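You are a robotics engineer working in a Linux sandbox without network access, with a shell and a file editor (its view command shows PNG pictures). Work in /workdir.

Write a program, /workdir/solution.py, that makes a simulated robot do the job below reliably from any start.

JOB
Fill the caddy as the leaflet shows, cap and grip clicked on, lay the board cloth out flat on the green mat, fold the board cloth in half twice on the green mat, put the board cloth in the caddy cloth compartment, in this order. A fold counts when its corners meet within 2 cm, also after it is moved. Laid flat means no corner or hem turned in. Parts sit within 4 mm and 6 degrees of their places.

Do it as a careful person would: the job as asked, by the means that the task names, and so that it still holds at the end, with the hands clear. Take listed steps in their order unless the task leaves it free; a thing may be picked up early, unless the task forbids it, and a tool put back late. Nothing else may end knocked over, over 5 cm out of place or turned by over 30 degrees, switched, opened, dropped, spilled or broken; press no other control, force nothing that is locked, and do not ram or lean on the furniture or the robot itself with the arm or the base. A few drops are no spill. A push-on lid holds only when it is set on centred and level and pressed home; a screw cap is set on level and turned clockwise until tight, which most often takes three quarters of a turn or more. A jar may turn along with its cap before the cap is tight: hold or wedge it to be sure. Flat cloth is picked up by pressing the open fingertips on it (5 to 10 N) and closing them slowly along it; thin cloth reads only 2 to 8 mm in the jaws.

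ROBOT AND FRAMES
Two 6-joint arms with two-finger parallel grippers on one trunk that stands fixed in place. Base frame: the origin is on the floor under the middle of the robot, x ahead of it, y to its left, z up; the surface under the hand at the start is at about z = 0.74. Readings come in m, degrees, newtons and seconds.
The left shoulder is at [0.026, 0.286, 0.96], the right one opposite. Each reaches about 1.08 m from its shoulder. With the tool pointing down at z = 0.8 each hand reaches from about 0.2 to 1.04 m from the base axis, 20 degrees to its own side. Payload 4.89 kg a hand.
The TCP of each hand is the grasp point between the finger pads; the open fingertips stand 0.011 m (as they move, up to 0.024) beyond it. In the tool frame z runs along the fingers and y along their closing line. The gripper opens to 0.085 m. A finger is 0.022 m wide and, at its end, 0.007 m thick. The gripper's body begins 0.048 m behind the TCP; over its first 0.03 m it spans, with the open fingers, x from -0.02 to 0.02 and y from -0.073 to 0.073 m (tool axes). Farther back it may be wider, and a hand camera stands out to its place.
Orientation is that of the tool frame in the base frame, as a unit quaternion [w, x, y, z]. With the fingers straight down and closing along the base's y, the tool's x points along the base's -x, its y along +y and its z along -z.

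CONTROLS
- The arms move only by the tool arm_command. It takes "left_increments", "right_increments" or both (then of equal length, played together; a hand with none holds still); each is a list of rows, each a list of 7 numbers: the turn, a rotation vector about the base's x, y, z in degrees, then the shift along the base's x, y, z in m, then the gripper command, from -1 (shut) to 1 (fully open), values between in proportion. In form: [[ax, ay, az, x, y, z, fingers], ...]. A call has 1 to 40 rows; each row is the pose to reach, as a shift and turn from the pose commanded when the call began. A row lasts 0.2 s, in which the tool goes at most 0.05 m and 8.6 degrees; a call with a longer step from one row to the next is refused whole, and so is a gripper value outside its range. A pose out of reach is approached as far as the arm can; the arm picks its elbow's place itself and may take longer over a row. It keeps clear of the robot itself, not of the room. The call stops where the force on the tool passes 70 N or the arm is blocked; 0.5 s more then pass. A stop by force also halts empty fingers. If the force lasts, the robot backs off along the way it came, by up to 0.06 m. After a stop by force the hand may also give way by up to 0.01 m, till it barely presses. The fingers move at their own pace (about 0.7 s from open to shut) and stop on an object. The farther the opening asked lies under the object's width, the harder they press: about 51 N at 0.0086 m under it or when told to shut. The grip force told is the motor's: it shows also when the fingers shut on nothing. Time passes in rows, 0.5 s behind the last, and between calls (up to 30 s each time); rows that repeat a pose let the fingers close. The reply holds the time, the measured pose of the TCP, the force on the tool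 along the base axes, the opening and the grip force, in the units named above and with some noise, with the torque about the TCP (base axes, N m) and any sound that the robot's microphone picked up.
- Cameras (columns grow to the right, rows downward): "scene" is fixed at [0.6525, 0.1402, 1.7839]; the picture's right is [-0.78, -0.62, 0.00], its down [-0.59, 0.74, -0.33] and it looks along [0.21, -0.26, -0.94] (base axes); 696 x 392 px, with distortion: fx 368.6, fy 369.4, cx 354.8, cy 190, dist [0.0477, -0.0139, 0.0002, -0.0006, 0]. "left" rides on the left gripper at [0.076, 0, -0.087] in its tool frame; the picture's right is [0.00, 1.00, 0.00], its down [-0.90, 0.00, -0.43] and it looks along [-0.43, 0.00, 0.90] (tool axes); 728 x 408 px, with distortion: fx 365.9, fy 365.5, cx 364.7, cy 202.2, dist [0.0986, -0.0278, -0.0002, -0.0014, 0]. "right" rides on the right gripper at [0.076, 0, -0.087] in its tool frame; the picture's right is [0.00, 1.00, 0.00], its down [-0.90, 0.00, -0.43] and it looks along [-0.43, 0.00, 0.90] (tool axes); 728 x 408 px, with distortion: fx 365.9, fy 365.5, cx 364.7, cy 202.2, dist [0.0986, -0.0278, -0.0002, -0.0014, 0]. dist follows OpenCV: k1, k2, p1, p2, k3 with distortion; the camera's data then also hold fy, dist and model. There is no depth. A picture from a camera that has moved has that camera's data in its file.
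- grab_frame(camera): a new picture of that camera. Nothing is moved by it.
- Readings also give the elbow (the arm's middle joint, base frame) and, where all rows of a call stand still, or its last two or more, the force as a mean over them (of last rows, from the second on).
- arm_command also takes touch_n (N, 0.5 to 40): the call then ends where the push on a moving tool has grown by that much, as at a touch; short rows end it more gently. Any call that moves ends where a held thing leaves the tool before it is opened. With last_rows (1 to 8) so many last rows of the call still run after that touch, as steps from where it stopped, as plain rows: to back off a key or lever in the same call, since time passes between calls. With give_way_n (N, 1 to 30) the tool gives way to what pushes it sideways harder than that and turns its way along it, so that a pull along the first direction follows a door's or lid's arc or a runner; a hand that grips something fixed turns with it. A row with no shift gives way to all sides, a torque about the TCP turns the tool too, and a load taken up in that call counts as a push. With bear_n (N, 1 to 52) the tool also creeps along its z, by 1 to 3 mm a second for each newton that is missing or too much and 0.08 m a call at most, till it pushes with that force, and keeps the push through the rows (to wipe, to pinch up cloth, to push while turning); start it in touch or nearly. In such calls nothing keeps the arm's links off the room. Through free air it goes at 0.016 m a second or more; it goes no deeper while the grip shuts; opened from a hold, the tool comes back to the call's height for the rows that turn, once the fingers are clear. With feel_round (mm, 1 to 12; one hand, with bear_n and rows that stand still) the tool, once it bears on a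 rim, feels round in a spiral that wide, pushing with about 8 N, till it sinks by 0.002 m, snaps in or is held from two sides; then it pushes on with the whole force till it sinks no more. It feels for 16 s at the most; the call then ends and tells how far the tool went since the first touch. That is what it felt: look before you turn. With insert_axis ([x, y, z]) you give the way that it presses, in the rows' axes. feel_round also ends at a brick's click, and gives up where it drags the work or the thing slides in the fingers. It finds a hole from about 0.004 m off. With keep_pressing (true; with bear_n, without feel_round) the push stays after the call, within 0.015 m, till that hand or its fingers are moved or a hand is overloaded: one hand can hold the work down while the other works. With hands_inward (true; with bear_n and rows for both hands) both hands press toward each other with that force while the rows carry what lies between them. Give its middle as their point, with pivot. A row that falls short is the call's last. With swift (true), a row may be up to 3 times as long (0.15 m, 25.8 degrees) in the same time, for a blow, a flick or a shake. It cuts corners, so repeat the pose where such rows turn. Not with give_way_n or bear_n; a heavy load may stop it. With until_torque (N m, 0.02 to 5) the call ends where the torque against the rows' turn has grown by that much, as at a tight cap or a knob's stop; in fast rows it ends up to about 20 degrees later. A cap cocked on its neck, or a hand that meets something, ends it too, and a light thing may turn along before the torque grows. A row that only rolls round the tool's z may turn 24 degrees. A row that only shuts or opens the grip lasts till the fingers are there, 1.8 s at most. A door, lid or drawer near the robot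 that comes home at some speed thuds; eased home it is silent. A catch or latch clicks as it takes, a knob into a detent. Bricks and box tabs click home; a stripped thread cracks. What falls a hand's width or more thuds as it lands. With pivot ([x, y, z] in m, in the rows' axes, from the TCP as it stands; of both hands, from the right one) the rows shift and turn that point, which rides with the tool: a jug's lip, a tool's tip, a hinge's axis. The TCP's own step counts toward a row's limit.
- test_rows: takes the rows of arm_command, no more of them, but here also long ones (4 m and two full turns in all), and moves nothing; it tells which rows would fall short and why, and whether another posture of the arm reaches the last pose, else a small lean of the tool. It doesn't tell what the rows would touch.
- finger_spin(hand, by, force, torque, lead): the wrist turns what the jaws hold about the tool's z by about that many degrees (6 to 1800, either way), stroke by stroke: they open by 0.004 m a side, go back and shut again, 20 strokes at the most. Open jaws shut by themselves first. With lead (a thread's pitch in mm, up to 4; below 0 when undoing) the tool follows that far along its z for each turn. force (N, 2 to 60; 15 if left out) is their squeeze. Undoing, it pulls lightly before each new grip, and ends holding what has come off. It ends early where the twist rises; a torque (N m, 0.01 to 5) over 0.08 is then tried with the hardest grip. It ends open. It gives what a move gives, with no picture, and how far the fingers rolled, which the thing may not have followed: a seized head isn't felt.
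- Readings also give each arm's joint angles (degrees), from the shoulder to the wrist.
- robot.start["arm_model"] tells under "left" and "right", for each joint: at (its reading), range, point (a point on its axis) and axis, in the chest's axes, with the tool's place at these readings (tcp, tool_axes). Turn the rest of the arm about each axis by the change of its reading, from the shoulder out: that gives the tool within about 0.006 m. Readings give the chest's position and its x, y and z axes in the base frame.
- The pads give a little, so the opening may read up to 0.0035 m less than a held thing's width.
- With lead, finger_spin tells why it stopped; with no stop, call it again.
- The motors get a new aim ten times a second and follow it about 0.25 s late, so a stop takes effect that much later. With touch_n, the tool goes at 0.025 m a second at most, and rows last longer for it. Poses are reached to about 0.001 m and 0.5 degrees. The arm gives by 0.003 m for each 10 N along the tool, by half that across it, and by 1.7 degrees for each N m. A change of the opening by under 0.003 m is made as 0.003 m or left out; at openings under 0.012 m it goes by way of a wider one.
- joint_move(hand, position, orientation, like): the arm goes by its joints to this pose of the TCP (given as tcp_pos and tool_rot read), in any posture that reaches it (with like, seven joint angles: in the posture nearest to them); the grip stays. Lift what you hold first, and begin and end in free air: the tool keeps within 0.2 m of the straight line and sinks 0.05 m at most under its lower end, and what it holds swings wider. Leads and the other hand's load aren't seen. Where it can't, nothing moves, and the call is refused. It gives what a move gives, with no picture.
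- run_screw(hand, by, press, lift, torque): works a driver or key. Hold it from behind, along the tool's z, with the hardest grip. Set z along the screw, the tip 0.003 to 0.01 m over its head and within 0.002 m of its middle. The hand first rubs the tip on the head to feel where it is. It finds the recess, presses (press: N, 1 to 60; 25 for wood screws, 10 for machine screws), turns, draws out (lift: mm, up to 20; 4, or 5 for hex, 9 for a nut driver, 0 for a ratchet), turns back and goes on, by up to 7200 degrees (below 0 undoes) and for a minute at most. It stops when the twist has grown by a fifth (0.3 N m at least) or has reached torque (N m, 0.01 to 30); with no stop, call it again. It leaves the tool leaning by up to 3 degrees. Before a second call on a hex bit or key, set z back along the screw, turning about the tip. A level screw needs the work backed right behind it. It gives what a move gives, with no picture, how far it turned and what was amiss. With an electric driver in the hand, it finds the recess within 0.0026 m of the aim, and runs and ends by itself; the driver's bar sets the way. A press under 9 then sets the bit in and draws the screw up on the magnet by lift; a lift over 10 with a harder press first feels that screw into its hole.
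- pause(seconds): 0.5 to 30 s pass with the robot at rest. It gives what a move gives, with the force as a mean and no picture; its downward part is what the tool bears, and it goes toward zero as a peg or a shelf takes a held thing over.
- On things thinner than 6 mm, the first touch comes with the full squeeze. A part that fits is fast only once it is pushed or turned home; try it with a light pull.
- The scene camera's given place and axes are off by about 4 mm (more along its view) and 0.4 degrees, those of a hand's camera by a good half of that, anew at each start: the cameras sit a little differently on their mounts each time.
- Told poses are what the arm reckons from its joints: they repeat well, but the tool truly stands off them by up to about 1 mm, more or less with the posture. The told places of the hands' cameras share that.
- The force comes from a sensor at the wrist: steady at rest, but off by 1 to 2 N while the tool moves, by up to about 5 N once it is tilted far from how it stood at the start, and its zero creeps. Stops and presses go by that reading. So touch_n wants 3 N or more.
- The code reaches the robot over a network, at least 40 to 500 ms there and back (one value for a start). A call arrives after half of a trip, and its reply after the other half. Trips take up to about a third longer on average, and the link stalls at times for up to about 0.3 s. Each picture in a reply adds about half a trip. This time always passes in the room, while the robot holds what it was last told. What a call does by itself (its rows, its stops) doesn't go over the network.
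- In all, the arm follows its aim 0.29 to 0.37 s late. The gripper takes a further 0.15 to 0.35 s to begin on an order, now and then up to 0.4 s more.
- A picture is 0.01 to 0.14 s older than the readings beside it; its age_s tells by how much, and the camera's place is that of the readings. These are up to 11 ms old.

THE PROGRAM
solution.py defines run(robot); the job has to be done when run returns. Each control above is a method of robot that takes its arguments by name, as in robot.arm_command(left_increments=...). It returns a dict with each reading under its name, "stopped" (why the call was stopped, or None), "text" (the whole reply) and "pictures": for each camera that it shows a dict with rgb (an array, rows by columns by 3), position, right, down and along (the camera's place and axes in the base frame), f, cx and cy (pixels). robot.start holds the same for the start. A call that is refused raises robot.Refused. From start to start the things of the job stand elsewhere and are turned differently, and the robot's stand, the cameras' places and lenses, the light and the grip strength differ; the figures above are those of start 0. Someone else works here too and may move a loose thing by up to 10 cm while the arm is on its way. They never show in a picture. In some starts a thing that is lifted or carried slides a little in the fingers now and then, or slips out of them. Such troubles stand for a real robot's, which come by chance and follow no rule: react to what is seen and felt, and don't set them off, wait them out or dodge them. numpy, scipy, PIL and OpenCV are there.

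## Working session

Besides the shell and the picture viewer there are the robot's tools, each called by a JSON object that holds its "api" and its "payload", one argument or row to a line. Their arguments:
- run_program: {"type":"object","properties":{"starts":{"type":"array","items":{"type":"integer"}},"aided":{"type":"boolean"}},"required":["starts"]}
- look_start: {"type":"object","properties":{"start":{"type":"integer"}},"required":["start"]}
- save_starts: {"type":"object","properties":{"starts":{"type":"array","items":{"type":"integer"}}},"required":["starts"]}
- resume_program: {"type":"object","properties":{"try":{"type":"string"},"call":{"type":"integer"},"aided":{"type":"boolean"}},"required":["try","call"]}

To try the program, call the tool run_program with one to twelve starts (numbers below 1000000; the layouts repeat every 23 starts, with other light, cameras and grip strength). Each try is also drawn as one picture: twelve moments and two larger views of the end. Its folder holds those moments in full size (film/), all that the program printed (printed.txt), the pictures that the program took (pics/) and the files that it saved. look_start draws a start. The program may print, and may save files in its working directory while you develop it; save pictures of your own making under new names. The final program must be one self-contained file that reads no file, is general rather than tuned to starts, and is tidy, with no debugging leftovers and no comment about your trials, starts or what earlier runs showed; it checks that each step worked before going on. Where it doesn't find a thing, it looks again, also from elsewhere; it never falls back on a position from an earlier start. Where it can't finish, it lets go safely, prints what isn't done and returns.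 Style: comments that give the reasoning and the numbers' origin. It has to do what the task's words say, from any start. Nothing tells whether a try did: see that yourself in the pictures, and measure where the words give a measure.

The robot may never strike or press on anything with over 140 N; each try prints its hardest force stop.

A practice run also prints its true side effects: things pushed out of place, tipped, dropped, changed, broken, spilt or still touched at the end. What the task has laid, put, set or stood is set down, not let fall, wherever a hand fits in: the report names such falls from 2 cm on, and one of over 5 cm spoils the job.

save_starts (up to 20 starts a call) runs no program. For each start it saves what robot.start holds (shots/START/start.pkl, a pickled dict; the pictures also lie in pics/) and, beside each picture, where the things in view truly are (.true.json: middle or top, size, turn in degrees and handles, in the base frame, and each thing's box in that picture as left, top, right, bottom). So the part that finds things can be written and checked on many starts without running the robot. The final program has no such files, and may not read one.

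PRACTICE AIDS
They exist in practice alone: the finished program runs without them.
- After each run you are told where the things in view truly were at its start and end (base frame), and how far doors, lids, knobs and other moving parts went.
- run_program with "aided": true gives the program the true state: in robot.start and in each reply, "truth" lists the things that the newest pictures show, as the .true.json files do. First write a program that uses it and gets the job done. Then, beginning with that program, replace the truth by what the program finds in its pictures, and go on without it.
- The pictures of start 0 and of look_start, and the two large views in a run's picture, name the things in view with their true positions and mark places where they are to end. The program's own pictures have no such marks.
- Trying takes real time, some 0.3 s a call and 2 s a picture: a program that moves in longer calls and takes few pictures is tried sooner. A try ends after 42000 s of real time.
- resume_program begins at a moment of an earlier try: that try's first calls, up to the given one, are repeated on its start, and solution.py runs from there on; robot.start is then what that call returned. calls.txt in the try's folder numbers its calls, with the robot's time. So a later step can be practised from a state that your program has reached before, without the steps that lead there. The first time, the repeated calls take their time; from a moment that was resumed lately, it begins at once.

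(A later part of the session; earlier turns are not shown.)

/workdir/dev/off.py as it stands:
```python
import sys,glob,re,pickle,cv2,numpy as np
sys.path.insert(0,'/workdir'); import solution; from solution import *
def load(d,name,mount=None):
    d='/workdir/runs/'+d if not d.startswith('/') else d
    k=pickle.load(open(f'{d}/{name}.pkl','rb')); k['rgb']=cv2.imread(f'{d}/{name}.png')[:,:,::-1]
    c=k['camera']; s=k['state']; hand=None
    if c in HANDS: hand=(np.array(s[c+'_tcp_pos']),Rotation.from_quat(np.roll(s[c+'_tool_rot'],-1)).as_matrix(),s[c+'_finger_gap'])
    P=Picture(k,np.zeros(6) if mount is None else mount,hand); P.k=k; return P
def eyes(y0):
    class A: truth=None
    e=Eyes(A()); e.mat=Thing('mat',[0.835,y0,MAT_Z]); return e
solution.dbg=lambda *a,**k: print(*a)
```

```bash
cd /workdir; ls runs | tail -15; for s in 26 38; do d=$(ls -d runs/080*_$s 2>/dev/null || ls -d runs/*080*$s*); echo == $d; done; cat dev/k4.py dev/mont.py
```

```text
079_start6
079_start7
079_start9
080_start14
080_start20
080_start23
080_start24
080_start25
080_start26
080_start27
080_start31
080_start33
080_start36
080_start38
080_start41
== runs/080_start26
== runs/080_start38
from cases import *
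cs=cases(sys.argv[1].split(','),sys.argv[2].split(','))
print(len(cs)); a,b=int(sys.argv[3]),int(sys.argv[4]); which=sys.argv[5] if len(sys.argv)>5 else 'top'
ims=[]
for c in cs[a:b]:
    C=c['C']; m=at(c['quad'].mean(0),C[:,2].mean())
    n=c['top'] if which=='top' else c['views'][int(which)]
    k=0.00075
    P=pic(c,n); s=np.arange(-0.1,0.1,k)
    X=np.dstack([*np.meshgrid(m[0]+s[::-1],m[1]+s[::-1],indexing='ij'),np.full((len(s),len(s)),m[2])])
    im=P.sample(P.project(X)); im=np.clip((im/np.percentile(im[...,0],97))**2*250,0,255)[...,::-1].astype(np.uint8).copy()
    for q in C:
        e=P.eye; w=e+(q-e)*(m[2]-e[2])/(q[2]-e[2])
        cv2.circle(im,(int((s[-1]-(w[1]-m[1]))/k),int((s[-1]-(w[0]-m[0]))/k)),2,(255,255,0),-1)
    cv2.putText(im,'%s %s %s %d'%(c['d'][-11:].replace('_start',':').strip('/'),c['tag'][:5],c['t'],1000*gap(C)),(3,260),0,0.45,(255,255,255),1)
    ims.append(im)
tiles(ims,6)
import sys,cv2,numpy as np
n=int(sys.argv[1]); ims=[cv2.imread(f) for f in sys.argv[2:]]
h,w=ims[0].shape[:2]; ims=[cv2.resize(i,(w,h)) for i in ims]
while len(ims)%n: ims.append(ims[0]*0)
cv2.imwrite('/workdir/dev/a.png',np.vstack([np.hstack(ims[k:k+n]) for k in range(0,len(ims),n)]))
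```

```bash
cd /workdir; for s in 26 38; do echo == $s; grep -E "^(HANG|DRAW|SHAKE|OPEN|spoilt|LOST|FLAT|  lying|  stretched|  seen)" runs/080_start$s/log.txt | sed -E 's/quad \[\[.*\]\] //' | cut -c1-100 | tr '\n' ';' | sed 's/;\(HANG\|DRAW\|SHAKE\|OPEN\)/\n\1/g'; echo; done
```

```text
== 26
  seen area 0.0227 sides [ 76 136 167 203] missing [ 7 11  3 65];  seen area 0.0222 sides [ 75 142 164 205] missing [10 19  1 63]
OPEN OUT left [0.865  0.3663] [0.8185 0.1308];  seen area 0.0522 sides [192 218 279 191] missing [23  1 26 16]
HANG 0.2271;  stretched 0.2336 5.8650 [0.0019, 0.0024];  lying 0.0394;  seen area 0.0567 sides [268 264 229 185] missing [ 8 10 10 10]
HANG 0.2197;  stretched 0.2629 5.8300 [0.0024, 0.0019];  lying 0.0032;  seen area 0.0762 sides [294 266 286 259] missing [1 2 3 5]
HANG 0.2496;  stretched 0.2613 7.0800 [0.0019, 0.0029];  lying 0.0037;  seen area 0.0763 sides [290 260 291 264] missing [2 1 1 3]
HANG 0.2527;  stretched 0.2615 7.7050 [0.0019, 0.0019];  lying 0.0012;  seen area 0.0773 sides [294 263 294 264] missing [0 0 2 6]
HANG 0.2520;  stretched 0.2569 3.5950 [0.0019, 0.0024];  lying 0.0034;  seen area 0.0774 sides [294 265 293 263] missing [0 1 2 4]
HANG 0.2510;  stretched 0.2595 8.0750 [0.0019, 0.0019];  lying 0.0012;  seen area 0.0775 sides [294 265 294 262] missing [0 1 3 5]
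HANG 0.2512;  stretched 0.2560 5.3150 [0.0019, 0.0024];  lying 0.0045;  seen area 0.0765 sides [293 261 293 261] missing [3 2 2 4]
HANG 0.2526;  stretched 0.2614 8.9450 [0.0024, 0.0019];  lying 0.0016;  seen area 0.0770 sides [292 263 292 265] missing [1 0 2 6]
HANG 0.2499;  stretched 0.2559 3.5150 [0.0019, 0.0024];  lying 0.0038;  seen area 0.0772 sides [293 264 292 263] missing [0 0 3 4]
HANG 0.2508;  stretched 0.2603 8.6400 [0.0019, 0.0019];  lying 0.0014;  seen area 0.0774 sides [292 265 295 263] missing [1 1 3 5]
HANG 0.2513;  stretched 0.2558 4.4450 [0.0019, 0.0019];  lying 0.0045;  seen area 0.0773 sides [294 264 292 264] missing [1 0 3 4]
HANG 0.2504;  stretched 0.2603 7.3550 [0.0019, 0.0019];  lying 0.0013;  seen area 0.0774 sides [292 263 295 264] missing [1 1 2 5]
HANG 0.2546;  stretched 0.2595 3.7250 [0.0019, 0.0019];  lying 0.0041;  seen area 0.0771 sides [294 263 293 262] missing [1 0 2 4]
HANG 0.2517;  stretched 0.2608 9.0450 [0.0019, 0.0019];  lying 0.0014;  seen area 0.0775 sides [293 265 294 264] missing [1 1 3 4]
HANG 0.2524;  stretched 0.2614 8.2500 [0.0019, 0.0019];  lying 0.0032;  seen area 0.0769 sides [293 263 292 263] missing [0 1 2 4]
HANG 0.2513;  stretched 0.2609 7.7350 [0.0019, 0.0019];  lying 0.0014;  seen area 0.0772 sides [293 264 293 263] missing [1 1 2 4]
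HANG 0.2537;  stretched 0.2623 8.6250 [0.0019, 0.0019];  lying 0.0034;  seen area 0.0767 sides [292 262 291 264] missing [1 1 2 5]
HANG 0.2492;  stretched 0.2591 7.1150 [0.0019, 0.0019];  lying 0.0013;  seen area 0.0772 sides [293 263 293 265] missing [0 0 3 4]
HANG 0.2514;  stretched 0.2565 3.9700 [0.0019, 0.0019];  lying 0.0036;  seen area 0.0769 sides [293 262 292 264] missing [2 1 2 4]
HANG 0.2505;  stretched 0.2598 6.4350 [0.0029, 0.0019];  lying 0.0013;  seen area 0.0773 sides [293 264 295 263] missing [1 0 2 6]
HANG 0.2513;  stretched 0.2567 3.8850 [0.0019, 0.0024];  lying 0.0042;  seen area 0.0774 sides [294 264 292 263] missing [1 1 2 4]
HANG 0.2511;  stretched 0.2603 9.0800 [0.0019, 0.0019];  lying 0.0014;  seen area 0.0773 sides [292 265 295 262] missing [2 1 4 5];
== 38
  seen area 0.0164 sides [126  86 189  78] missing [ 4  3 25  1]
OPEN OUT left [0.8495 0.2236] [0.88   0.0076];  seen area 0.0272 sides [195 121 179 161] missing [47 13  6  4]
SHAKE OUT left;  seen area 0.0265 sides [201 102 301  95] missing [21 13  2  3]
SHAKE OUT left;  seen area 0.0337 sides [169 265 190 243] missing [44  2 54  4]
HANG 0.2230;spoilt;  seen area 0.0354 sides [173 352 277 210] missing [ 37   2 132   2]
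SHAKE OUT left;  seen area 0.0237 sides [141 141 117 229] missing [36  4  5 13]
SHAKE OUT left;  seen area 0.0388 sides [262 202 188 153] missing [17  2 19  2]
HANG 0.2021;spoilt;  seen area 0.0393 sides [268 226 144 136] missing [ 0 24  6  1]
HANG 0.2584;  stretched 0.3045 4.4150 [0.002, 0.0025];  lying 0.0217;  seen area 0.0360 sides [307 173 115 146] missing [ 7 16 21  2]
HANG 0.1518;  stretched 0.1633 8.0550 [0.002, 0.0035];  lying 0.0432;  seen area 0.0526 sides [203 261 195 264] missing [2 1 0 0]
HANG 0.1612;  stretched 0.1905 5.1350 [0.002, 0.002];  lying 0.0427;  seen area 0.0519 sides [205 242 213 253] missing [11  1  5  2]
HANG 0.1825;LOST [0.0, 0.0067] stopped in row 5 (left hand): the held thing left the tool; the commanded pose is;spoilt;  seen area 0.0495 sides [219 219 208 248] missing [16  3  2  3]
HANG 0.1797;  stretched 0.2088 5.4000 [0.002, 0.0047];  lying 0.0409;  seen area 0.0512 sides [224 238 214 222] missing [10  9  5  2]
HANG 0.1784;  stretched 0.1915 4.4550 [0.002, 0.0025];  lying 0.0477;  seen area 0.0556 sides [161 262 251 263] missing [ 6  7 15 11]
HANG 0.1823;  stretched 0.1853 7.4800 [0.002, 0.0053];  lying 0.0526;  seen area 0.0615 sides [231 335 262 164] missing [ 1 35 36  1]
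HANG 0.2063;  stretched 0.2505 5.4150 [0.002, 0.0015];  lying 0.0564;  seen area 0.0605 sides [283 222 284 210] missing [17  1  8 25];  seen area 0.0616 sides [282 222 286 215] missing [ 3  0  8 24]
HANG 0.2360;LOST [0.002, 0.0008] None;spoilt;  seen area 0.0335 sides [381 146 140 188] missing [51 15  7  3]
HANG 0.2517;LOST [0.0035, 0.0] stopped in row 5 (right hand): the held thing left the tool; the commanded pose i;spoilt;  seen area 0.0243 sides [151 130 145 372] missing [30  9  1 35]
SHAKE OUT left;  seen area 0.0295 sides [239  95 219  85] missing [5 1 9 9]
HANG 0.3261;  stretched 0.3621 4.6700 [0.0032, 0.0027];  lying 0.0157;  seen area 0.0412 sides [397 189 123 179] missing [ 5 17  0  2];  seen area 0.0414 sides [397 184 121 183] missing [3 2 0 2]
HANG 0.1922;  stretched 0.2058 6.4050 [0.002, 0.002];  lying 0.0233;  seen area 0.0397 sides [165 114 277 159] missing [ 1 14  3  9]
HANG 0.2758;  stretched 0.3133 3.7950 [0.002, 0.0025];  lying 0.0205;  seen area 0.0406 sides [ 62 261 305 186] missing [ 2 12 62  2]
HANG 0.1868;LOST [0.002, 0.0] stopped in row 5 (right hand): the held thing left the tool; the commanded pose is;spoilt;  seen area 0.0353 sides [183 136 165 397] missing [53  2  3 23]
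HANG 0.2725;  stretched 0.3247 4.7200 [0.0015, 0.0025];  lying 0.0311;  seen area 0.0480 sides [165 187 360 221] missing [ 2  1 53 35]
HANG 0.2259;spoilt;  seen area 0.0460 sides [162 183 366 217] missing [ 2  1 60 37];
```

```bash
cd /workdir; cat > dev/tm.py <<'E'
import sys,cv2,glob,numpy as np
# tm.py size cols dirs...
size,n=int(sys.argv[1]),int(sys.argv[2]); ims=[]
for d in sys.argv[3:]:
    a,b=0,999
    if ':' in d: d,a,b=d.split(':'); a=int(a); b=int(b)
    for k,f in list(enumerate(sorted(glob.glob('/workdir/runs/%s/t[0-9]*.png'%d))))[a:b]:
        im=cv2.resize(cv2.imread(f)[40:-40,40:-40],(size,size),interpolation=cv2.INTER_AREA)
        cv2.putText(im,'%s %d'%(d.split('start')[1],k),(3,size-4),0,0.45,(255,255,255),1); ims.append(im)
while len(ims)%n: ims.append(ims[0]*0)
cv2.imwrite('/workdir/dev/a.png',np.vstack([np.hstack(ims[k:k+n]) for k in range(0,len(ims),n)]))
E
python3 dev/tm.py 190 8 080_start26 080_start38
```

```text
(no output)
```

View /workdir/dev/a.png

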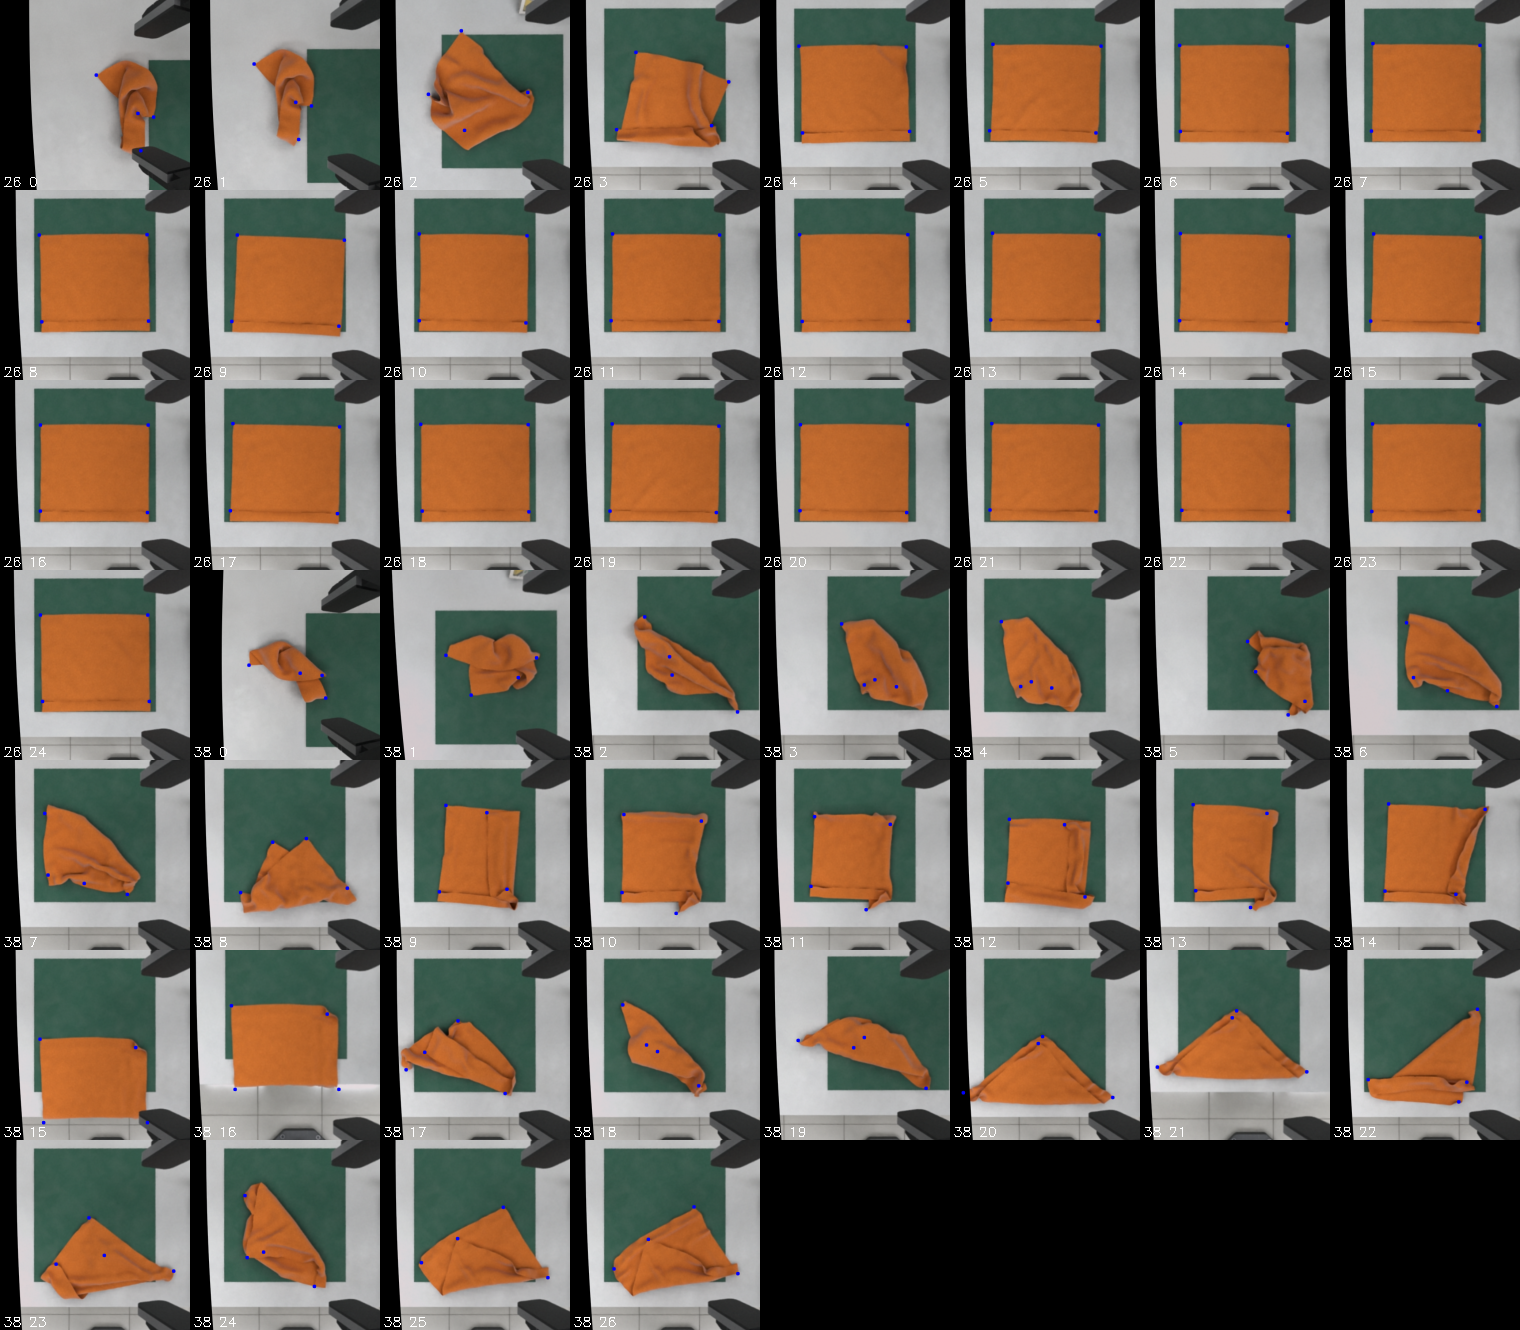

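```bash
cd /workdir; f=$(grep -B1 "  lying" runs/080_start26/log.txt | grep pic | awk '{print "runs/080_start26/"$2".png"}' | sed -n '1p;2p'); g=$(grep -B1 "  lying" runs/080_start38/log.txt | grep pic | awk '{print "runs/080_start38/"$2".png"}' | sed -n '2p;7p'); python3 dev/mont.py 2 $f $g; for s in 14 20 23 24 25 27 31 33 36 41; do echo == $s; grep -E "^(HANG|DRAW|SHAKE|OPEN|spoilt|LOST|FLAT|SPOILT|  lying|  stretched|  seen)" runs/080_start$s/log.txt | sed -E 's/quad \[\[.*//; s/ +seen area 0\./ a/; s/stopped in.*//; s/stretched ([0-9.]*) .*/w\1/; s/HANG .*/H/; s/OPEN OUT.*/O/; s/SHAKE OUT /S/;s/lying 0\./l/' | cut -c1-40 | tr '\n' ' ' | tr -s ' '; echo; done
```

```text
== 14
 a0232 O a0481 H w0.2210 l0389 a0553 H w0.2061 l0520 a0604 H w0.2026 l0537 a0652 H w0.2443 l0538 a0655 H w0.1943 l0556 a0551 a0557 H w0.2431 l0546 a0679 H w0.2080 l0628 a0630 a0638 H w0.2485 l0613 a0633 a0640 DRAW a0830 H w0.2496 l0653 a0641 a0647 DRAW a0869 FLAT 951 a0436 a0217 a0225 LOST [0.0, 0.0] None SPOILT a0224 Sleft a0237 O a0185 Sleft a0257 Sleft a0251 H w0.3547 l0187 a0405 H w0.2241 l0603 a0597 a0606 DRAW a0825 H w0.2587 l0645 a0633 a0641 DRAW a0859 
== 20
 a0163 O a0192 Sleft a0276 Sleft a0341 H w0.2614 l0319 a0475 H w0.2596 l0668 a0628 a0635 H w0.2556 l0684 a0643 a0649 DRAW a0870 FLAT 691 a0431 a0223 SPOILT a0222 Sleft a0238 O a0158 Sleft a0384 H w0.2470 l0380 a0466 H w0.2572 l0642 a0608 a0616 DRAW a0855 FLAT 1037 a0436 a0225 a0225 LOST [0.0033, 0.0] None SPOILT a0221 Sleft a0296 O a0220 Sright a0300 Sright a0174 Sleft a0249 
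== 23
 a0159 O a0315 H w0.1970 l0396 a0543 H spoilt a0531 H spoilt a0524 H w0.3680 l0148 a0373 a0367 H w0.2083 l0232 a0356 H w0.2521 l0223 a0395 H w0.2318 l0682 a0659 a0668 DRAW a0832 H w0.2565 l0669 a0641 a0645 DRAW a0866 FLAT 825 a0433 a0224 a0219 a0218 LOST [0.0017, 0.0] None SPOILT a0240 O a0303 Sleft a0362 H w0.2070 l0400 a0576 H w0.2160 l0564 a0545 a0556 H w0.2510 l0657 a0626 a0632 DRAW a0848 FLAT 1325 a0430 a0223 a0217 a0225 
== 24
 a0162 O a0219 Sleft a0267 Sleft a0334 H w0.2151 l0299 a0466 H w0.2556 l0649 a0622 a0630 DRAW a0854 FLAT 662 a0435 a0217 a0214 a0221 
== 25
 a0192 O a0397 H w0.2287 l0412 a0559 H w0.1885 l0521 a0609 H w0.2177 l0604 a0586 a0607 H w0.2485 l0662 a0627 a0636 DRAW a0823 H w0.2490 l0671 a0636 a0645 DRAW a0865 a0864 FLAT 723 a0432 a0222 a0217 a0231 SPOILT a0228 Sright a0249 O a0279 Sleft a0349 H w0.2770 l0238 a0416 H spoilt a0401 H w0.2946 l0209 a0379 H w0.1966 l0166 a0285 Sleft a0277 Sleft a0282 H w0.3735 l0157 a0317 H w0.1958 l0500 a0604 
== 27
 a0163 O a0305 Sleft a0304 Sleft a0343 H w0.2608 l0440 a0621 H w0.2560 l0647 a0619 a0625 H spoilt a0610 a0614 H LOST [0.0024, 0.0] spoilt a0593 a0597 H spoilt a0594 a0603 DRAW a0739 a0766 H spoilt a0715 a0733 H w0.2552 l0570 a0525 a0534 H w0.2601 l0688 a0638 a0644 DRAW a0862 FLAT 923 a0429 SPOILT a0431 H w0.2649 l0677 a0629 a0637 DRAW a0850 FLAT 1046 a0428 a0219 a0223 a0225 
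== 31
 a0216 O a0594 H w0.2503 l0554 a0564 a0573 H w0.2648 l0639 a0636 a0642 DRAW a0866 FLAT 562 a0430 a0222 a0221 a0223 
== 33
 a0218 O a0511 H LOST [0.002, 0.0] spoilt a0279 LOST [0.0] Sleft a0262 H w0.3857 l0144 a0368 a0366 H w0.3836 l0152 a0393 a0391 H w0.2174 l0557 a0576 a0581 DRAW a0856 FLAT 784 a0432 a0217 a0216 LOST [0.0, 0.0024] None SPOILT 
== 36
 a0150 O a0391 H w0.2603 l0441 a0591 DRAW a0766 H w0.2644 l0650 a0631 a0640 DRAW a0865 FLAT 547 a0429 SPOILT a0429 H w0.2647 l0645 a0630 a0637 DRAW a0860 FLAT 684 a0428 LOST [0.0, 0.002] None SPOILT a0166 O a0192 Sleft a0261 Sleft a0305 Sleft a0354 H spoilt a0355 H w0.2167 l0429 a0575 H w0.2584 l0629 a0616 a0625 H LOST [0.002, 0.0] spoilt a0310 H w0.2652 l0310 a0458 H w0.2635 l0358 a0503 H w0.2164 l0555 a0558 a0575 H w0.2042 l0572 a0587 a0598 H w0.2532 l0651 a0632 a0640 DRAW a0857 FLAT 1477 a0432 a0221 a0215 a0226 
== 41
 a0152 O a0196 Sleft a0343 H w0.3806 l0173 a0286 H w0.3772 l0143 a0350 H w0.1919 l0525 a0618 H w0.2037 l0589 a0571 a0591 H w0.2492 l0675 a0627 a0637 DRAW a0849 FLAT 752 a0429 a0215 a0215 a0228 SPOILT a0231 Sleft a0371 H w0.2537 l0312 a0484 H w0.2559 l0685 a0626 a0636 DRAW a0861 FLAT 1234 a0431 a0220 a0218 a0221 
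```

View /workdir/dev/a.png

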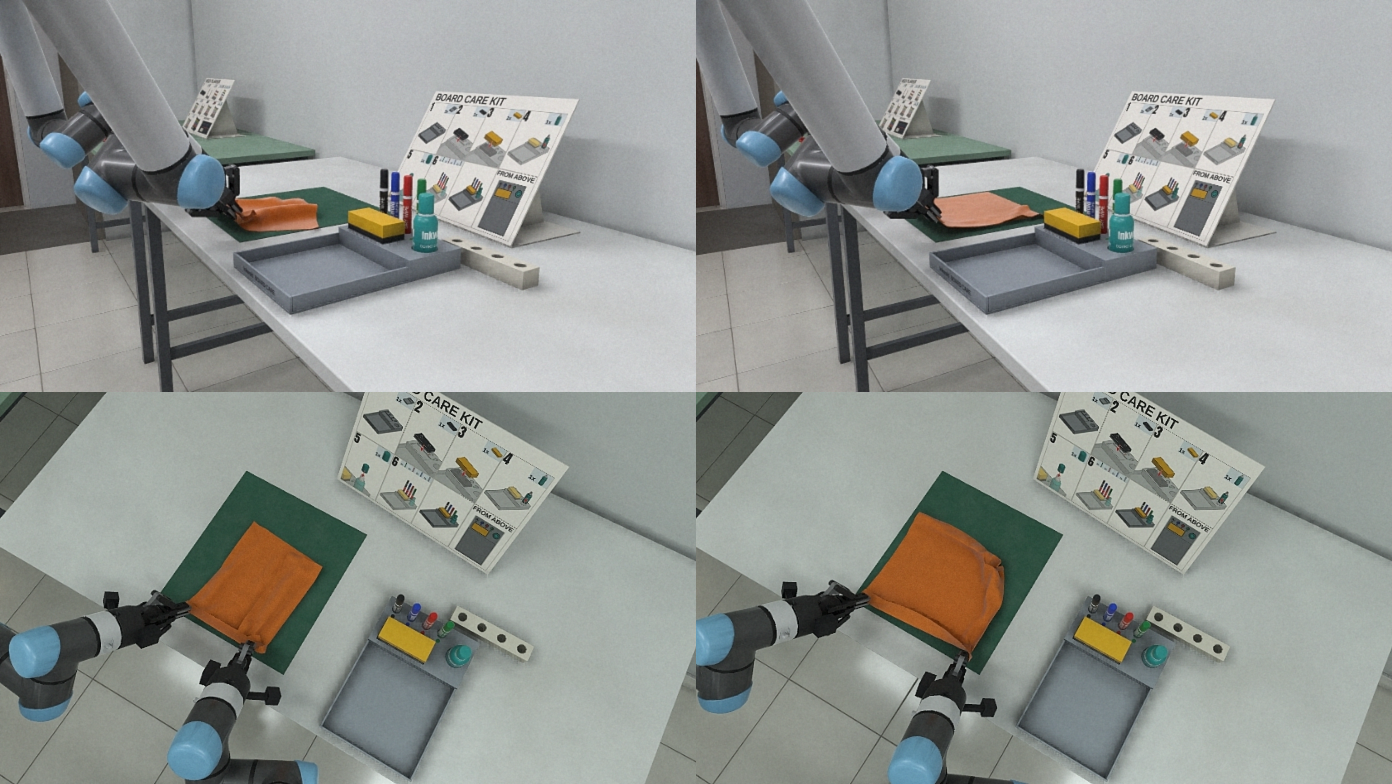

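```bash
cd /workdir; cat src/c_see.py
```

```text
# ---------------------------------------------------------------- pictures

def looks(colour, rgb):
    """Which pixels have this colour. They are scaled so that the bare table reads 1, 1, 1.

    On that scale the grip reads 1.1, 0.87, 0.24, the cloth 0.88, 0.46, 0.21, the bottle
    0.28, 0.69, 0.68, the mat 0.29, 0.46, 0.39, the caddy 0.72, 0.75, 0.8 and the pad 0.3.
    """
    total = rgb.sum(-1) + 0.05
    r, g, b = (rgb[..., k] / total for k in range(3))
    return {
        'yellow': lambda: (g - b > 0.15) & (g > 0.66 * r) & (r > g),
        'orange': lambda: (r - g > 0.12) & (g - b > 0.03) & (g < 0.68 * r),
        'red': lambda: (r - g > 0.2) & (g - b < 0.06),
        'green': lambda: (g - b > 0.13) & (g - r > 0.15),
        'blue': lambda: b - np.maximum(r, g) > 0.12,
        'teal': lambda: (b - r > 0.145) & (g - r > 0.13) & (b - g < 0.08),
        'mat': lambda: (g - r > 0.07) & (b - r < 0.16) & (g - b > 0.02) & (g - b < 0.15),
        'black': lambda: (total < 1.55) & (abs(g - r) < 0.06) & (abs(b - g) < 0.06),
        'ink': lambda: total < 1.9,
        'grey': lambda: (total > 1.2) & (b - r > 0.018) & (b - r < 0.08) & (abs(2 * g - r - b) < 0.04),
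    }[colour]()


def tint(colour, rgb):
    """How much of the colour there is: 0 for any grey, about 1 for the thing that has it."""
    r, g, b = np.moveaxis(rgb, -1, 0) / (rgb.sum(-1) + 0.05)
    return {'yellow': (np.minimum(r, g) - b) / 0.23, 'teal': (np.minimum(g, b) - r) / 0.2,
            'red': (r - np.maximum(g, b)) / 0.45, 'green': (g - np.maximum(r, b)) / 0.2,
            'blue': (b - np.maximum(r, g)) / 0.35, 'mat': (g - r) / 0.16}[colour]


def border(colour, inside, outside):
    """Whether a step from one colour to the next can be the border of a thing of that colour."""
    if colour == 'mark':    # a hole or a dot, in the caddy's plain top
        return (inside.min(-1) < 0.8 * outside.min(-1)) & (outside.min(-1) > 0.7 * outside.max(-1))
    if colour == 'black':   # also against the mat, and against the caddy's shaded walls
        return (looks('ink', inside) & (inside.min(-1) > 0.7 * inside.max(-1))
                & ((outside.sum(-1) > 1.3 * inside.sum(-1)) | looks('mat', outside)))
    # Glossy sides, seen at a glance, keep only a third of their colour.
    return (tint(colour, inside) > 0.27) & (tint(colour, outside) < 0.55 * tint(colour, inside))


class Picture:
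    """A camera's picture. `mount` is that camera's error: three shifts, three turns."""

    def __init__(self, data, mount, hand=None):
        self.data, self.mount = data, mount
        self.axes = np.stack([data['right'], data['down'], data['along']], 1)
        rgb = cv2.GaussianBlur(data['rgb'].astype(np.float32), (0, 0), 0.7)
        plain = rgb[rgb.min(2) > 0.7 * rgb.max(2)]
        level = plain.sum(1)
        low, high = np.percentile(level, [65, 92])
        self.rgb = rgb / np.median(plain[(level >= low) & (level <= high)], 0)
        self.size = np.array(rgb.shape[1::-1])
        self.free = np.ones(rgb.shape[:2], np.uint8)    # not covered by the hand's own fingers
        if hand:
            p, R, gap = hand
            for side in (-1, 1):
                pad = grid([-0.012, 0.012], [gap / 2 - 0.001, gap / 2 + 0.009], [tip(gap) + 0.001, -0.02])
                link = np.vstack([grid([-0.013, 0.013], [gap / 2 - 0.001, gap / 2 + 0.019], [tip(gap) - 0.022]),
                                  grid([-0.021, 0.021], [gap / 2 - 0.008, gap / 2 + 0.02], [tip(gap) - 0.04]),
                                  grid([-0.021, 0.021], [gap / 2 - 0.02, 0.075], [-0.06])])
                for points in (pad, link):
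                    self.cover(self.free, p + points * [1, side, 1] @ R.T)

    @property
    def eye(self):
        return self.data['position'] + self.axes @ self.mount[:3]

    def rays(self, X, nudge=0):
        """Points in the camera's own frame."""
        mount = self.mount + nudge
        return ((X - self.data['position']) @ self.axes - mount[:3]) @ turn(mount[3:])

    def project(self, X, nudge=0):
        d = self.rays(np.asarray(X, float), nudge)
        x, y = (d[..., k] / np.maximum(d[..., 2], 1e-3) for k in (0, 1))
        k1, k2, p1, p2, _ = self.data['dist']
        r2 = np.minimum(x * x + y * y, 2.)    # the lens's formula turns back outside the picture
        k = 1 + r2 * (k1 + r2 * k2)
        u = x * k + 2 * p1 * x * y + p2 * (r2 + 2 * np.minimum(x * x, 2))
        v = y * k + 2 * p2 * x * y + p1 * (r2 + 2 * np.minimum(y * y, 2))
        return np.stack([self.data['f'] * u + self.data['cx'],
                         self.data['fy'] * v + self.data['cy']], -1).clip(-3000, 3000)

    def cover(self, mask, X):
        cv2.fillConvexPoly(mask, cv2.convexHull(self.project(X).round().astype(np.int32)), 0)

    def sample(self, uv, image=None):
        uv = uv.astype(np.float32)
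        return cv2.remap(self.rgb if image is None else image, uv[..., 0], uv[..., 1], cv2.INTER_LINEAR)

    def outline(self, thing, points, colour, reach, free):
        """Points of a convex piece's outline, their normals, and how far off the picture has them."""
        d = self.rays(thing.place(points))
        if d[:, 2].min() < 0.02:
            return None
        flat = self.data['f'] * d[:, :2] / d[:, 2:]
        a = cv2.convexHull(flat.astype(np.float32), returnPoints=False)[:, 0]
        b = np.roll(a, -1)
        ends = np.cumsum(norm(flat[b] - flat[a]))
        along = np.arange(0.5, ends[-1], 3.)
        k = np.searchsorted(ends, along)
        share = 1 - (ends[k] - along) / norm(flat[b] - flat[a])[k]
        local = points[a[k]] + share[:, None] * (points[b[k]] - points[a[k]])
        normal = unit(flat[b] - flat[a])[k] @ [[0, -1], [1, 0]]
        uv = self.project(thing.place(local))
        shown = self.sample(uv[:, None] + normal[:, None] * [[-3], [3]], free).min(1) > 0
        clear = local[:, 2] >= max(thing.sunk, thing.shape.foot if thing.shape and thing.R[2, 2] > 0.99 else -1)
        for low, high in thing.shape.printed if thing.shape else ():
            clear &= (local[:, 2] < low) | (local[:, 2] > high)
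        shown &= clear
        if not shown.any():
            return None
        local, normal, uv = local[shown], normal[shown], uv[shown]
        t = np.arange(-reach - 2, reach + 2.1, 0.5)
        rgb = self.sample(uv[:, None] + normal[:, None] * t[:, None])
        step = norm(rgb[:, 6:-2] - rgb[:, 2:-6])
        t = t[4:-4]
        score = step * border(colour, rgb[:, :-8], rgb[:, 8:]) * np.exp(-0.5 * (t / reach) ** 2)
        # The edge lies at the middle of the steepest stretch.
        near = abs(t - t[score.argmax(1)][:, None]) < 1.6
        weight = near * np.maximum(step - 0.5 * (step * near).max(1, keepdims=True), 0) + 1e-9
        offset = (weight * t).sum(1) / weight.sum(1)
        found = score.max(1) > 0.015
        if colour == 'black':   # a line of shadow is dark as well, but only for a pixel or two
            found &= border(colour, *self.sample(uv[:, None] + normal[:, None] * (offset[:, None] + [-6, 2])[..., None]).swapaxes(0, 1))
        return local, normal, np.where(found, offset, np.nan), shown.sum() / clear.sum()


# How far a fit may move a thing from its first guess: three shifts, three turns.
STANDING = (0.05, 0.05, 1e-5, 0.005, 0.005, 20)
LYING = (0.05, 0.05, 0.003, 0.5, 0.5, 20)           # on the table, the mat or the caddy's floor
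ANY_WAY = (0.05, 0.05, 0.02, 20, 20, 20)
IN_HAND = (0.0003, 0.0003, 0.01, 0.2, 0.2, 0.2)     # what slides, slides down


def fit(thing, pictures, freedom, others=(), reaches=(8, 5, 3, 2.5), calibrate=False):
    """Move a thing until its outline lies on the pictures' edges.

    `others` may hide it. With `calibrate` the camera's mount is fitted too. The result has
    `match`, the share of its outline in view that lies on an edge, and `views`, the sum over
    the pictures and its pieces of the share that is in view.
    """
    frees = []
    for picture in pictures:
        frees.append(picture.free.copy())
        for other in [*others, *thing.carried()]:
            if other.hides(thing, picture.eye):
                picture.cover(frees[-1], other.place(other.shape.outline))
        for bottle in (other for other in [thing, *others] if other.name == 'bottle'):
            picture.cover(frees[-1], bottle.place(BOTTLE_NECK))
    # The mounts are off by some 2.5 mm and 0.25 degrees.
    sigma = np.array([*freedom, *([0.003] * 3 + [0.3] * 3 if calibrate else [])])
    nudges = np.diag(np.tile([1e-4] * 3 + [0.05] * 3, len(sigma) // 6))
    total = np.zeros(len(sigma))
    for reach in reaches:
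        slopes, offsets, views = [], [], []
        for picture, free in zip(pictures, frees):
            found = [picture.outline(thing, points, colour, reach, free) for points, colour in thing.pieces()]
            found = [f for f in found if f is not None]
            if found:
                local, normal, offset = (np.concatenate([f[k] for f in found]) for k in range(3))
                uv = picture.project(thing.place(local))
                slopes.append(np.stack([
                    ((picture.project(thing.moved(n[:6]).place(local), n[6:] if calibrate else 0) - uv)
                     * normal).sum(1) / n.sum() for n in nudges], 1))
                offsets.append(offset)
                views.append(sum(f[3] for f in found))
        if not offsets:
            return thing.rated(0, 0)
        J, r = np.vstack(slopes), np.concatenate(offsets)
        count, J, r = len(r), J[~np.isnan(r)], r[~np.isnan(r)]
        step = np.zeros(len(sigma))
        for scale in np.array([1, 0.5, 0.3, 0.3]) * reach:
            weight = 0.5 / (1 + ((r - J @ step) / scale) ** 2) ** 2
            step = np.linalg.solve(J.T * weight @ J + np.diag(sigma ** -2.),
                                   J.T @ (weight * r) - total / sigma ** 2)
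        thing, total = thing.moved(step[:6]), total + step
        if calibrate:
            pictures[0].mount += step[6:]
    # Shadows and the gap round a seated part add some 0.7 mm to the picture's own blur.
    slack = 0.55 * reach + 0.0007 * pictures[-1].data['f'] / norm(thing.p - pictures[-1].eye)
    return thing.rated(np.sum(abs(r - J @ step) < slack) / count, sum(views))


class Plan:
    """A grid over the table, on which pictures are laid as seen from straight above."""

    def __init__(self, low, high, cell):
        self.low, self.cell = np.array(low[:2], float), cell
        xs, ys = (np.arange(low[k], high[k], cell) for k in (0, 1))
        self.xy = grid(xs, ys).reshape(len(xs), len(ys), 2)

    def where(self, picture, z):
        return picture.project(np.dstack([self.xy, np.full(self.xy.shape[:2], z)]))

    def votes(self, pictures, colour, z):
        """For each cell, the share of the pictures that has the colour at this height."""
        yes, shown = 0, 0
        for picture in pictures:
            uv = self.where(picture, z)
            free = picture.sample(uv, picture.free) > 0
            yes, shown = yes + (looks(colour, picture.sample(uv)) & free), shown + 1. * free
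        return (yes / np.maximum(shown, 1)).astype(np.float32)

    def read(self, image, xy):
        """The image's values at these places."""
        index = np.clip(((xy - self.low) / self.cell).round().astype(int), 0, np.array(image.shape) - 1)
        return image[index[..., 0], index[..., 1]]

    def blur(self, image, width):
        return cv2.GaussianBlur(np.float32(image), (0, 0), width / self.cell)

    def disc(self, radius):
        size = 2 * round(radius / self.cell) + 1
        return cv2.getStructuringElement(cv2.MORPH_ELLIPSE, (size, size))

    def peaks(self, score, count, apart):
        top = (score == cv2.dilate(score, self.disc(apart))) & (score > 0.3 * score.max()) & (score > 0)
        return self.xy[top][np.argsort(-score[top])[:count]]

    def patches(self, mask, least, bridge):
        """The cells of each patch of at least that area, the largest first. Gaps are bridged."""
        mask = cv2.morphologyEx(np.uint8(mask), cv2.MORPH_CLOSE, self.disc(bridge / 2))
        _, labels, stats, _ = cv2.connectedComponentsWithStats(mask)
        areas = stats[1:, cv2.CC_STAT_AREA] * self.cell ** 2
        return [self.xy[labels == k + 1] for k in np.argsort(-areas) if areas[k] >= least]


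def rectangle(xy):
    """The middle of the smallest rectangle round these points, and its long side's bearing."""
    corners = cv2.boxPoints(cv2.minAreaRect(xy.astype(np.float32)))
    return corners.mean(0), bearing(max(corners[1:3] - corners[:2], key=norm))
```

```bash
cd /workdir; cat dev/cases.py; tail -12 runs/080_start33/log.txt | cut -c1-250; python3 - <<'E'
import pickle,numpy as np
for s in range(23):
    try: p=pickle.load(open(f'/workdir/shots/{s}/start.pkl','rb'))['pictures']['scene']
    except Exception as e: print(s,e); continue
    print(s,np.round(p['position'],2),np.round(p['along'],2),round(p['f']))
E
```

```text
from off import *
import ast
def cases(globs,tags):
    out=[]
    for g in globs:
      for d in sorted(glob.glob('/workdir/runs/%s_start*'%g)):
        try: L=open(d+'/log.txt').read().split('\n')
        except FileNotFoundError: continue
        cur=None; mount=np.zeros(6); c=None
        for l in L:
            m=re.match(r'  pic (v\d+_\w+)',l)
            if m: cur=m[1]
            if l.startswith('mat '): mount=np.array([float(x) for x in re.findall(r'\[(.*?)\]',l)[-1].split()])
            if l.startswith('  seen'): quad=np.array(ast.literal_eval(re.search(r'quad (\[\[.*?\]\])',l)[1]))
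            m=re.match(r'TRUE (\w+) (\d+) (\[\[.*\]\]) open',l)
            if m and m[1]!='view':
                c=None
                if m[1].upper() in tags:
                    c=dict(d=d,tag=m[1].upper(),t=m[2],C=np.array(ast.literal_eval(m[3])),top=cur,quad=quad,mount=mount,views=[]); out.append(c)
            if l.startswith('VIEW') and c: c['views'].append(cur)
    return out
def pic(c,n): return load(c['d'],n,c['mount'].copy() if n.endswith('left') else None)
def gap(C): return max(norm(a-b) for a in C for b in C)
def tiles(ims,n):
    while len(ims)%n: ims.append(ims[0]*0)
    cv2.imwrite('/workdir/dev/a.png',np.vstack([np.hstack(ims[k:k+n]) for k in range(0,len(ims),n)]))
TRUE edge 992 [[0.717, 0.107, 0.754], [0.72, 0.101, 0.743], [0.73, 0.105, 0.743], [0.731, 0.098, 0.745]] open 0.2600 top 0.7590 pairs [7, 11, 12, 13, 17, 19]
EDGE [0.019] [[0.573, -0.028], [0.583, 0.118]]
  pic v095_right 999.1000
  check caddy match 0.95 views 1.82 [0.6 1.  0. ] -0.0
  pic v096_scene 1019.7000
TRUE faces 1020 [[0.717, 0.107, 0.754], [0.72, 0.101, 0.743], [0.73, 0.105, 0.743], [0.731, 0.098, 0.745]] open 0.2500 top 0.7640 pairs [7, 11, 12, 13, 17, 19]
  faces [0.0, 0.0024] [array([ 0.29, -0.38, -0.04]), array([ 2.51,  2.04, -0.45])]
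LOST [0.0, 0.0024] None
SPOILT
   more tilt 0.8800 0.1089 1.1800 35 14
   more tilt 0.8800 0.1089 1.1400 35 8
  pic v097_scene 1052.5000
0 [0.65 0.14 1.78] [ 0.21 -0.26 -0.94] 369
1 [0.51 0.05 1.97] [ 0.28 -0.11 -0.95] 531
2 [0.6  0.01 1.87] [ 0.22 -0.15 -0.96] 484
3 [ 0.47 -0.39  1.9 ] [ 0.31  0.3  -0.9 ] 462
4 [0.58 0.02 1.83] [ 0.25 -0.11 -0.96] 470
5 [ 0.5  -0.27  1.93] [ 0.23 -0.06 -0.97] 508
6 [0.59 0.07 1.86] [ 0.24 -0.18 -0.95] 473
7 [ 0.46 -0.26  1.94] [ 0.33  0.11 -0.94] 531
8 [0.57 0.08 1.78] [ 0.29 -0.23 -0.93] 436
9 [ 0.47 -0.16  2.18] [ 0.28 -0.03 -0.96] 531
10 [ 0.52 -0.19  1.95] [ 0.28  0.06 -0.96] 531
11 [ 0.58 -0.39  1.94] [ 0.24  0.22 -0.95] 477
12 [0.72 0.58 1.46] [ 0.1  -0.73 -0.67] 371
13 [0.63 0.14 1.82] [ 0.24 -0.23 -0.94] 426
14 [ 0.5  -0.09  1.94] [ 0.31 -0.02 -0.95] 531
15 [ 0.36 -0.18  2.27] [ 0.32  0.06 -0.95] 531
16 [0.51 0.1  1.79] [ 0.34 -0.21 -0.92] 476
17 [ 0.52 -0.08  1.94] [ 0.26 -0.08 -0.96] 531
18 [ 0.56 -0.17  1.97] [ 0.22  0.06 -0.97] 531
19 [0.54 0.15 1.82] [ 0.3  -0.23 -0.93] 440
20 [ 0.49 -0.09  1.97] [ 0.32 -0.   -0.95] 531
21 [ 0.41 -0.31  1.89] [ 0.39  0.14 -0.91] 531
22 [ 0.4  -0.18  1.96] [ 0.37  0.06 -0.93] 531
```

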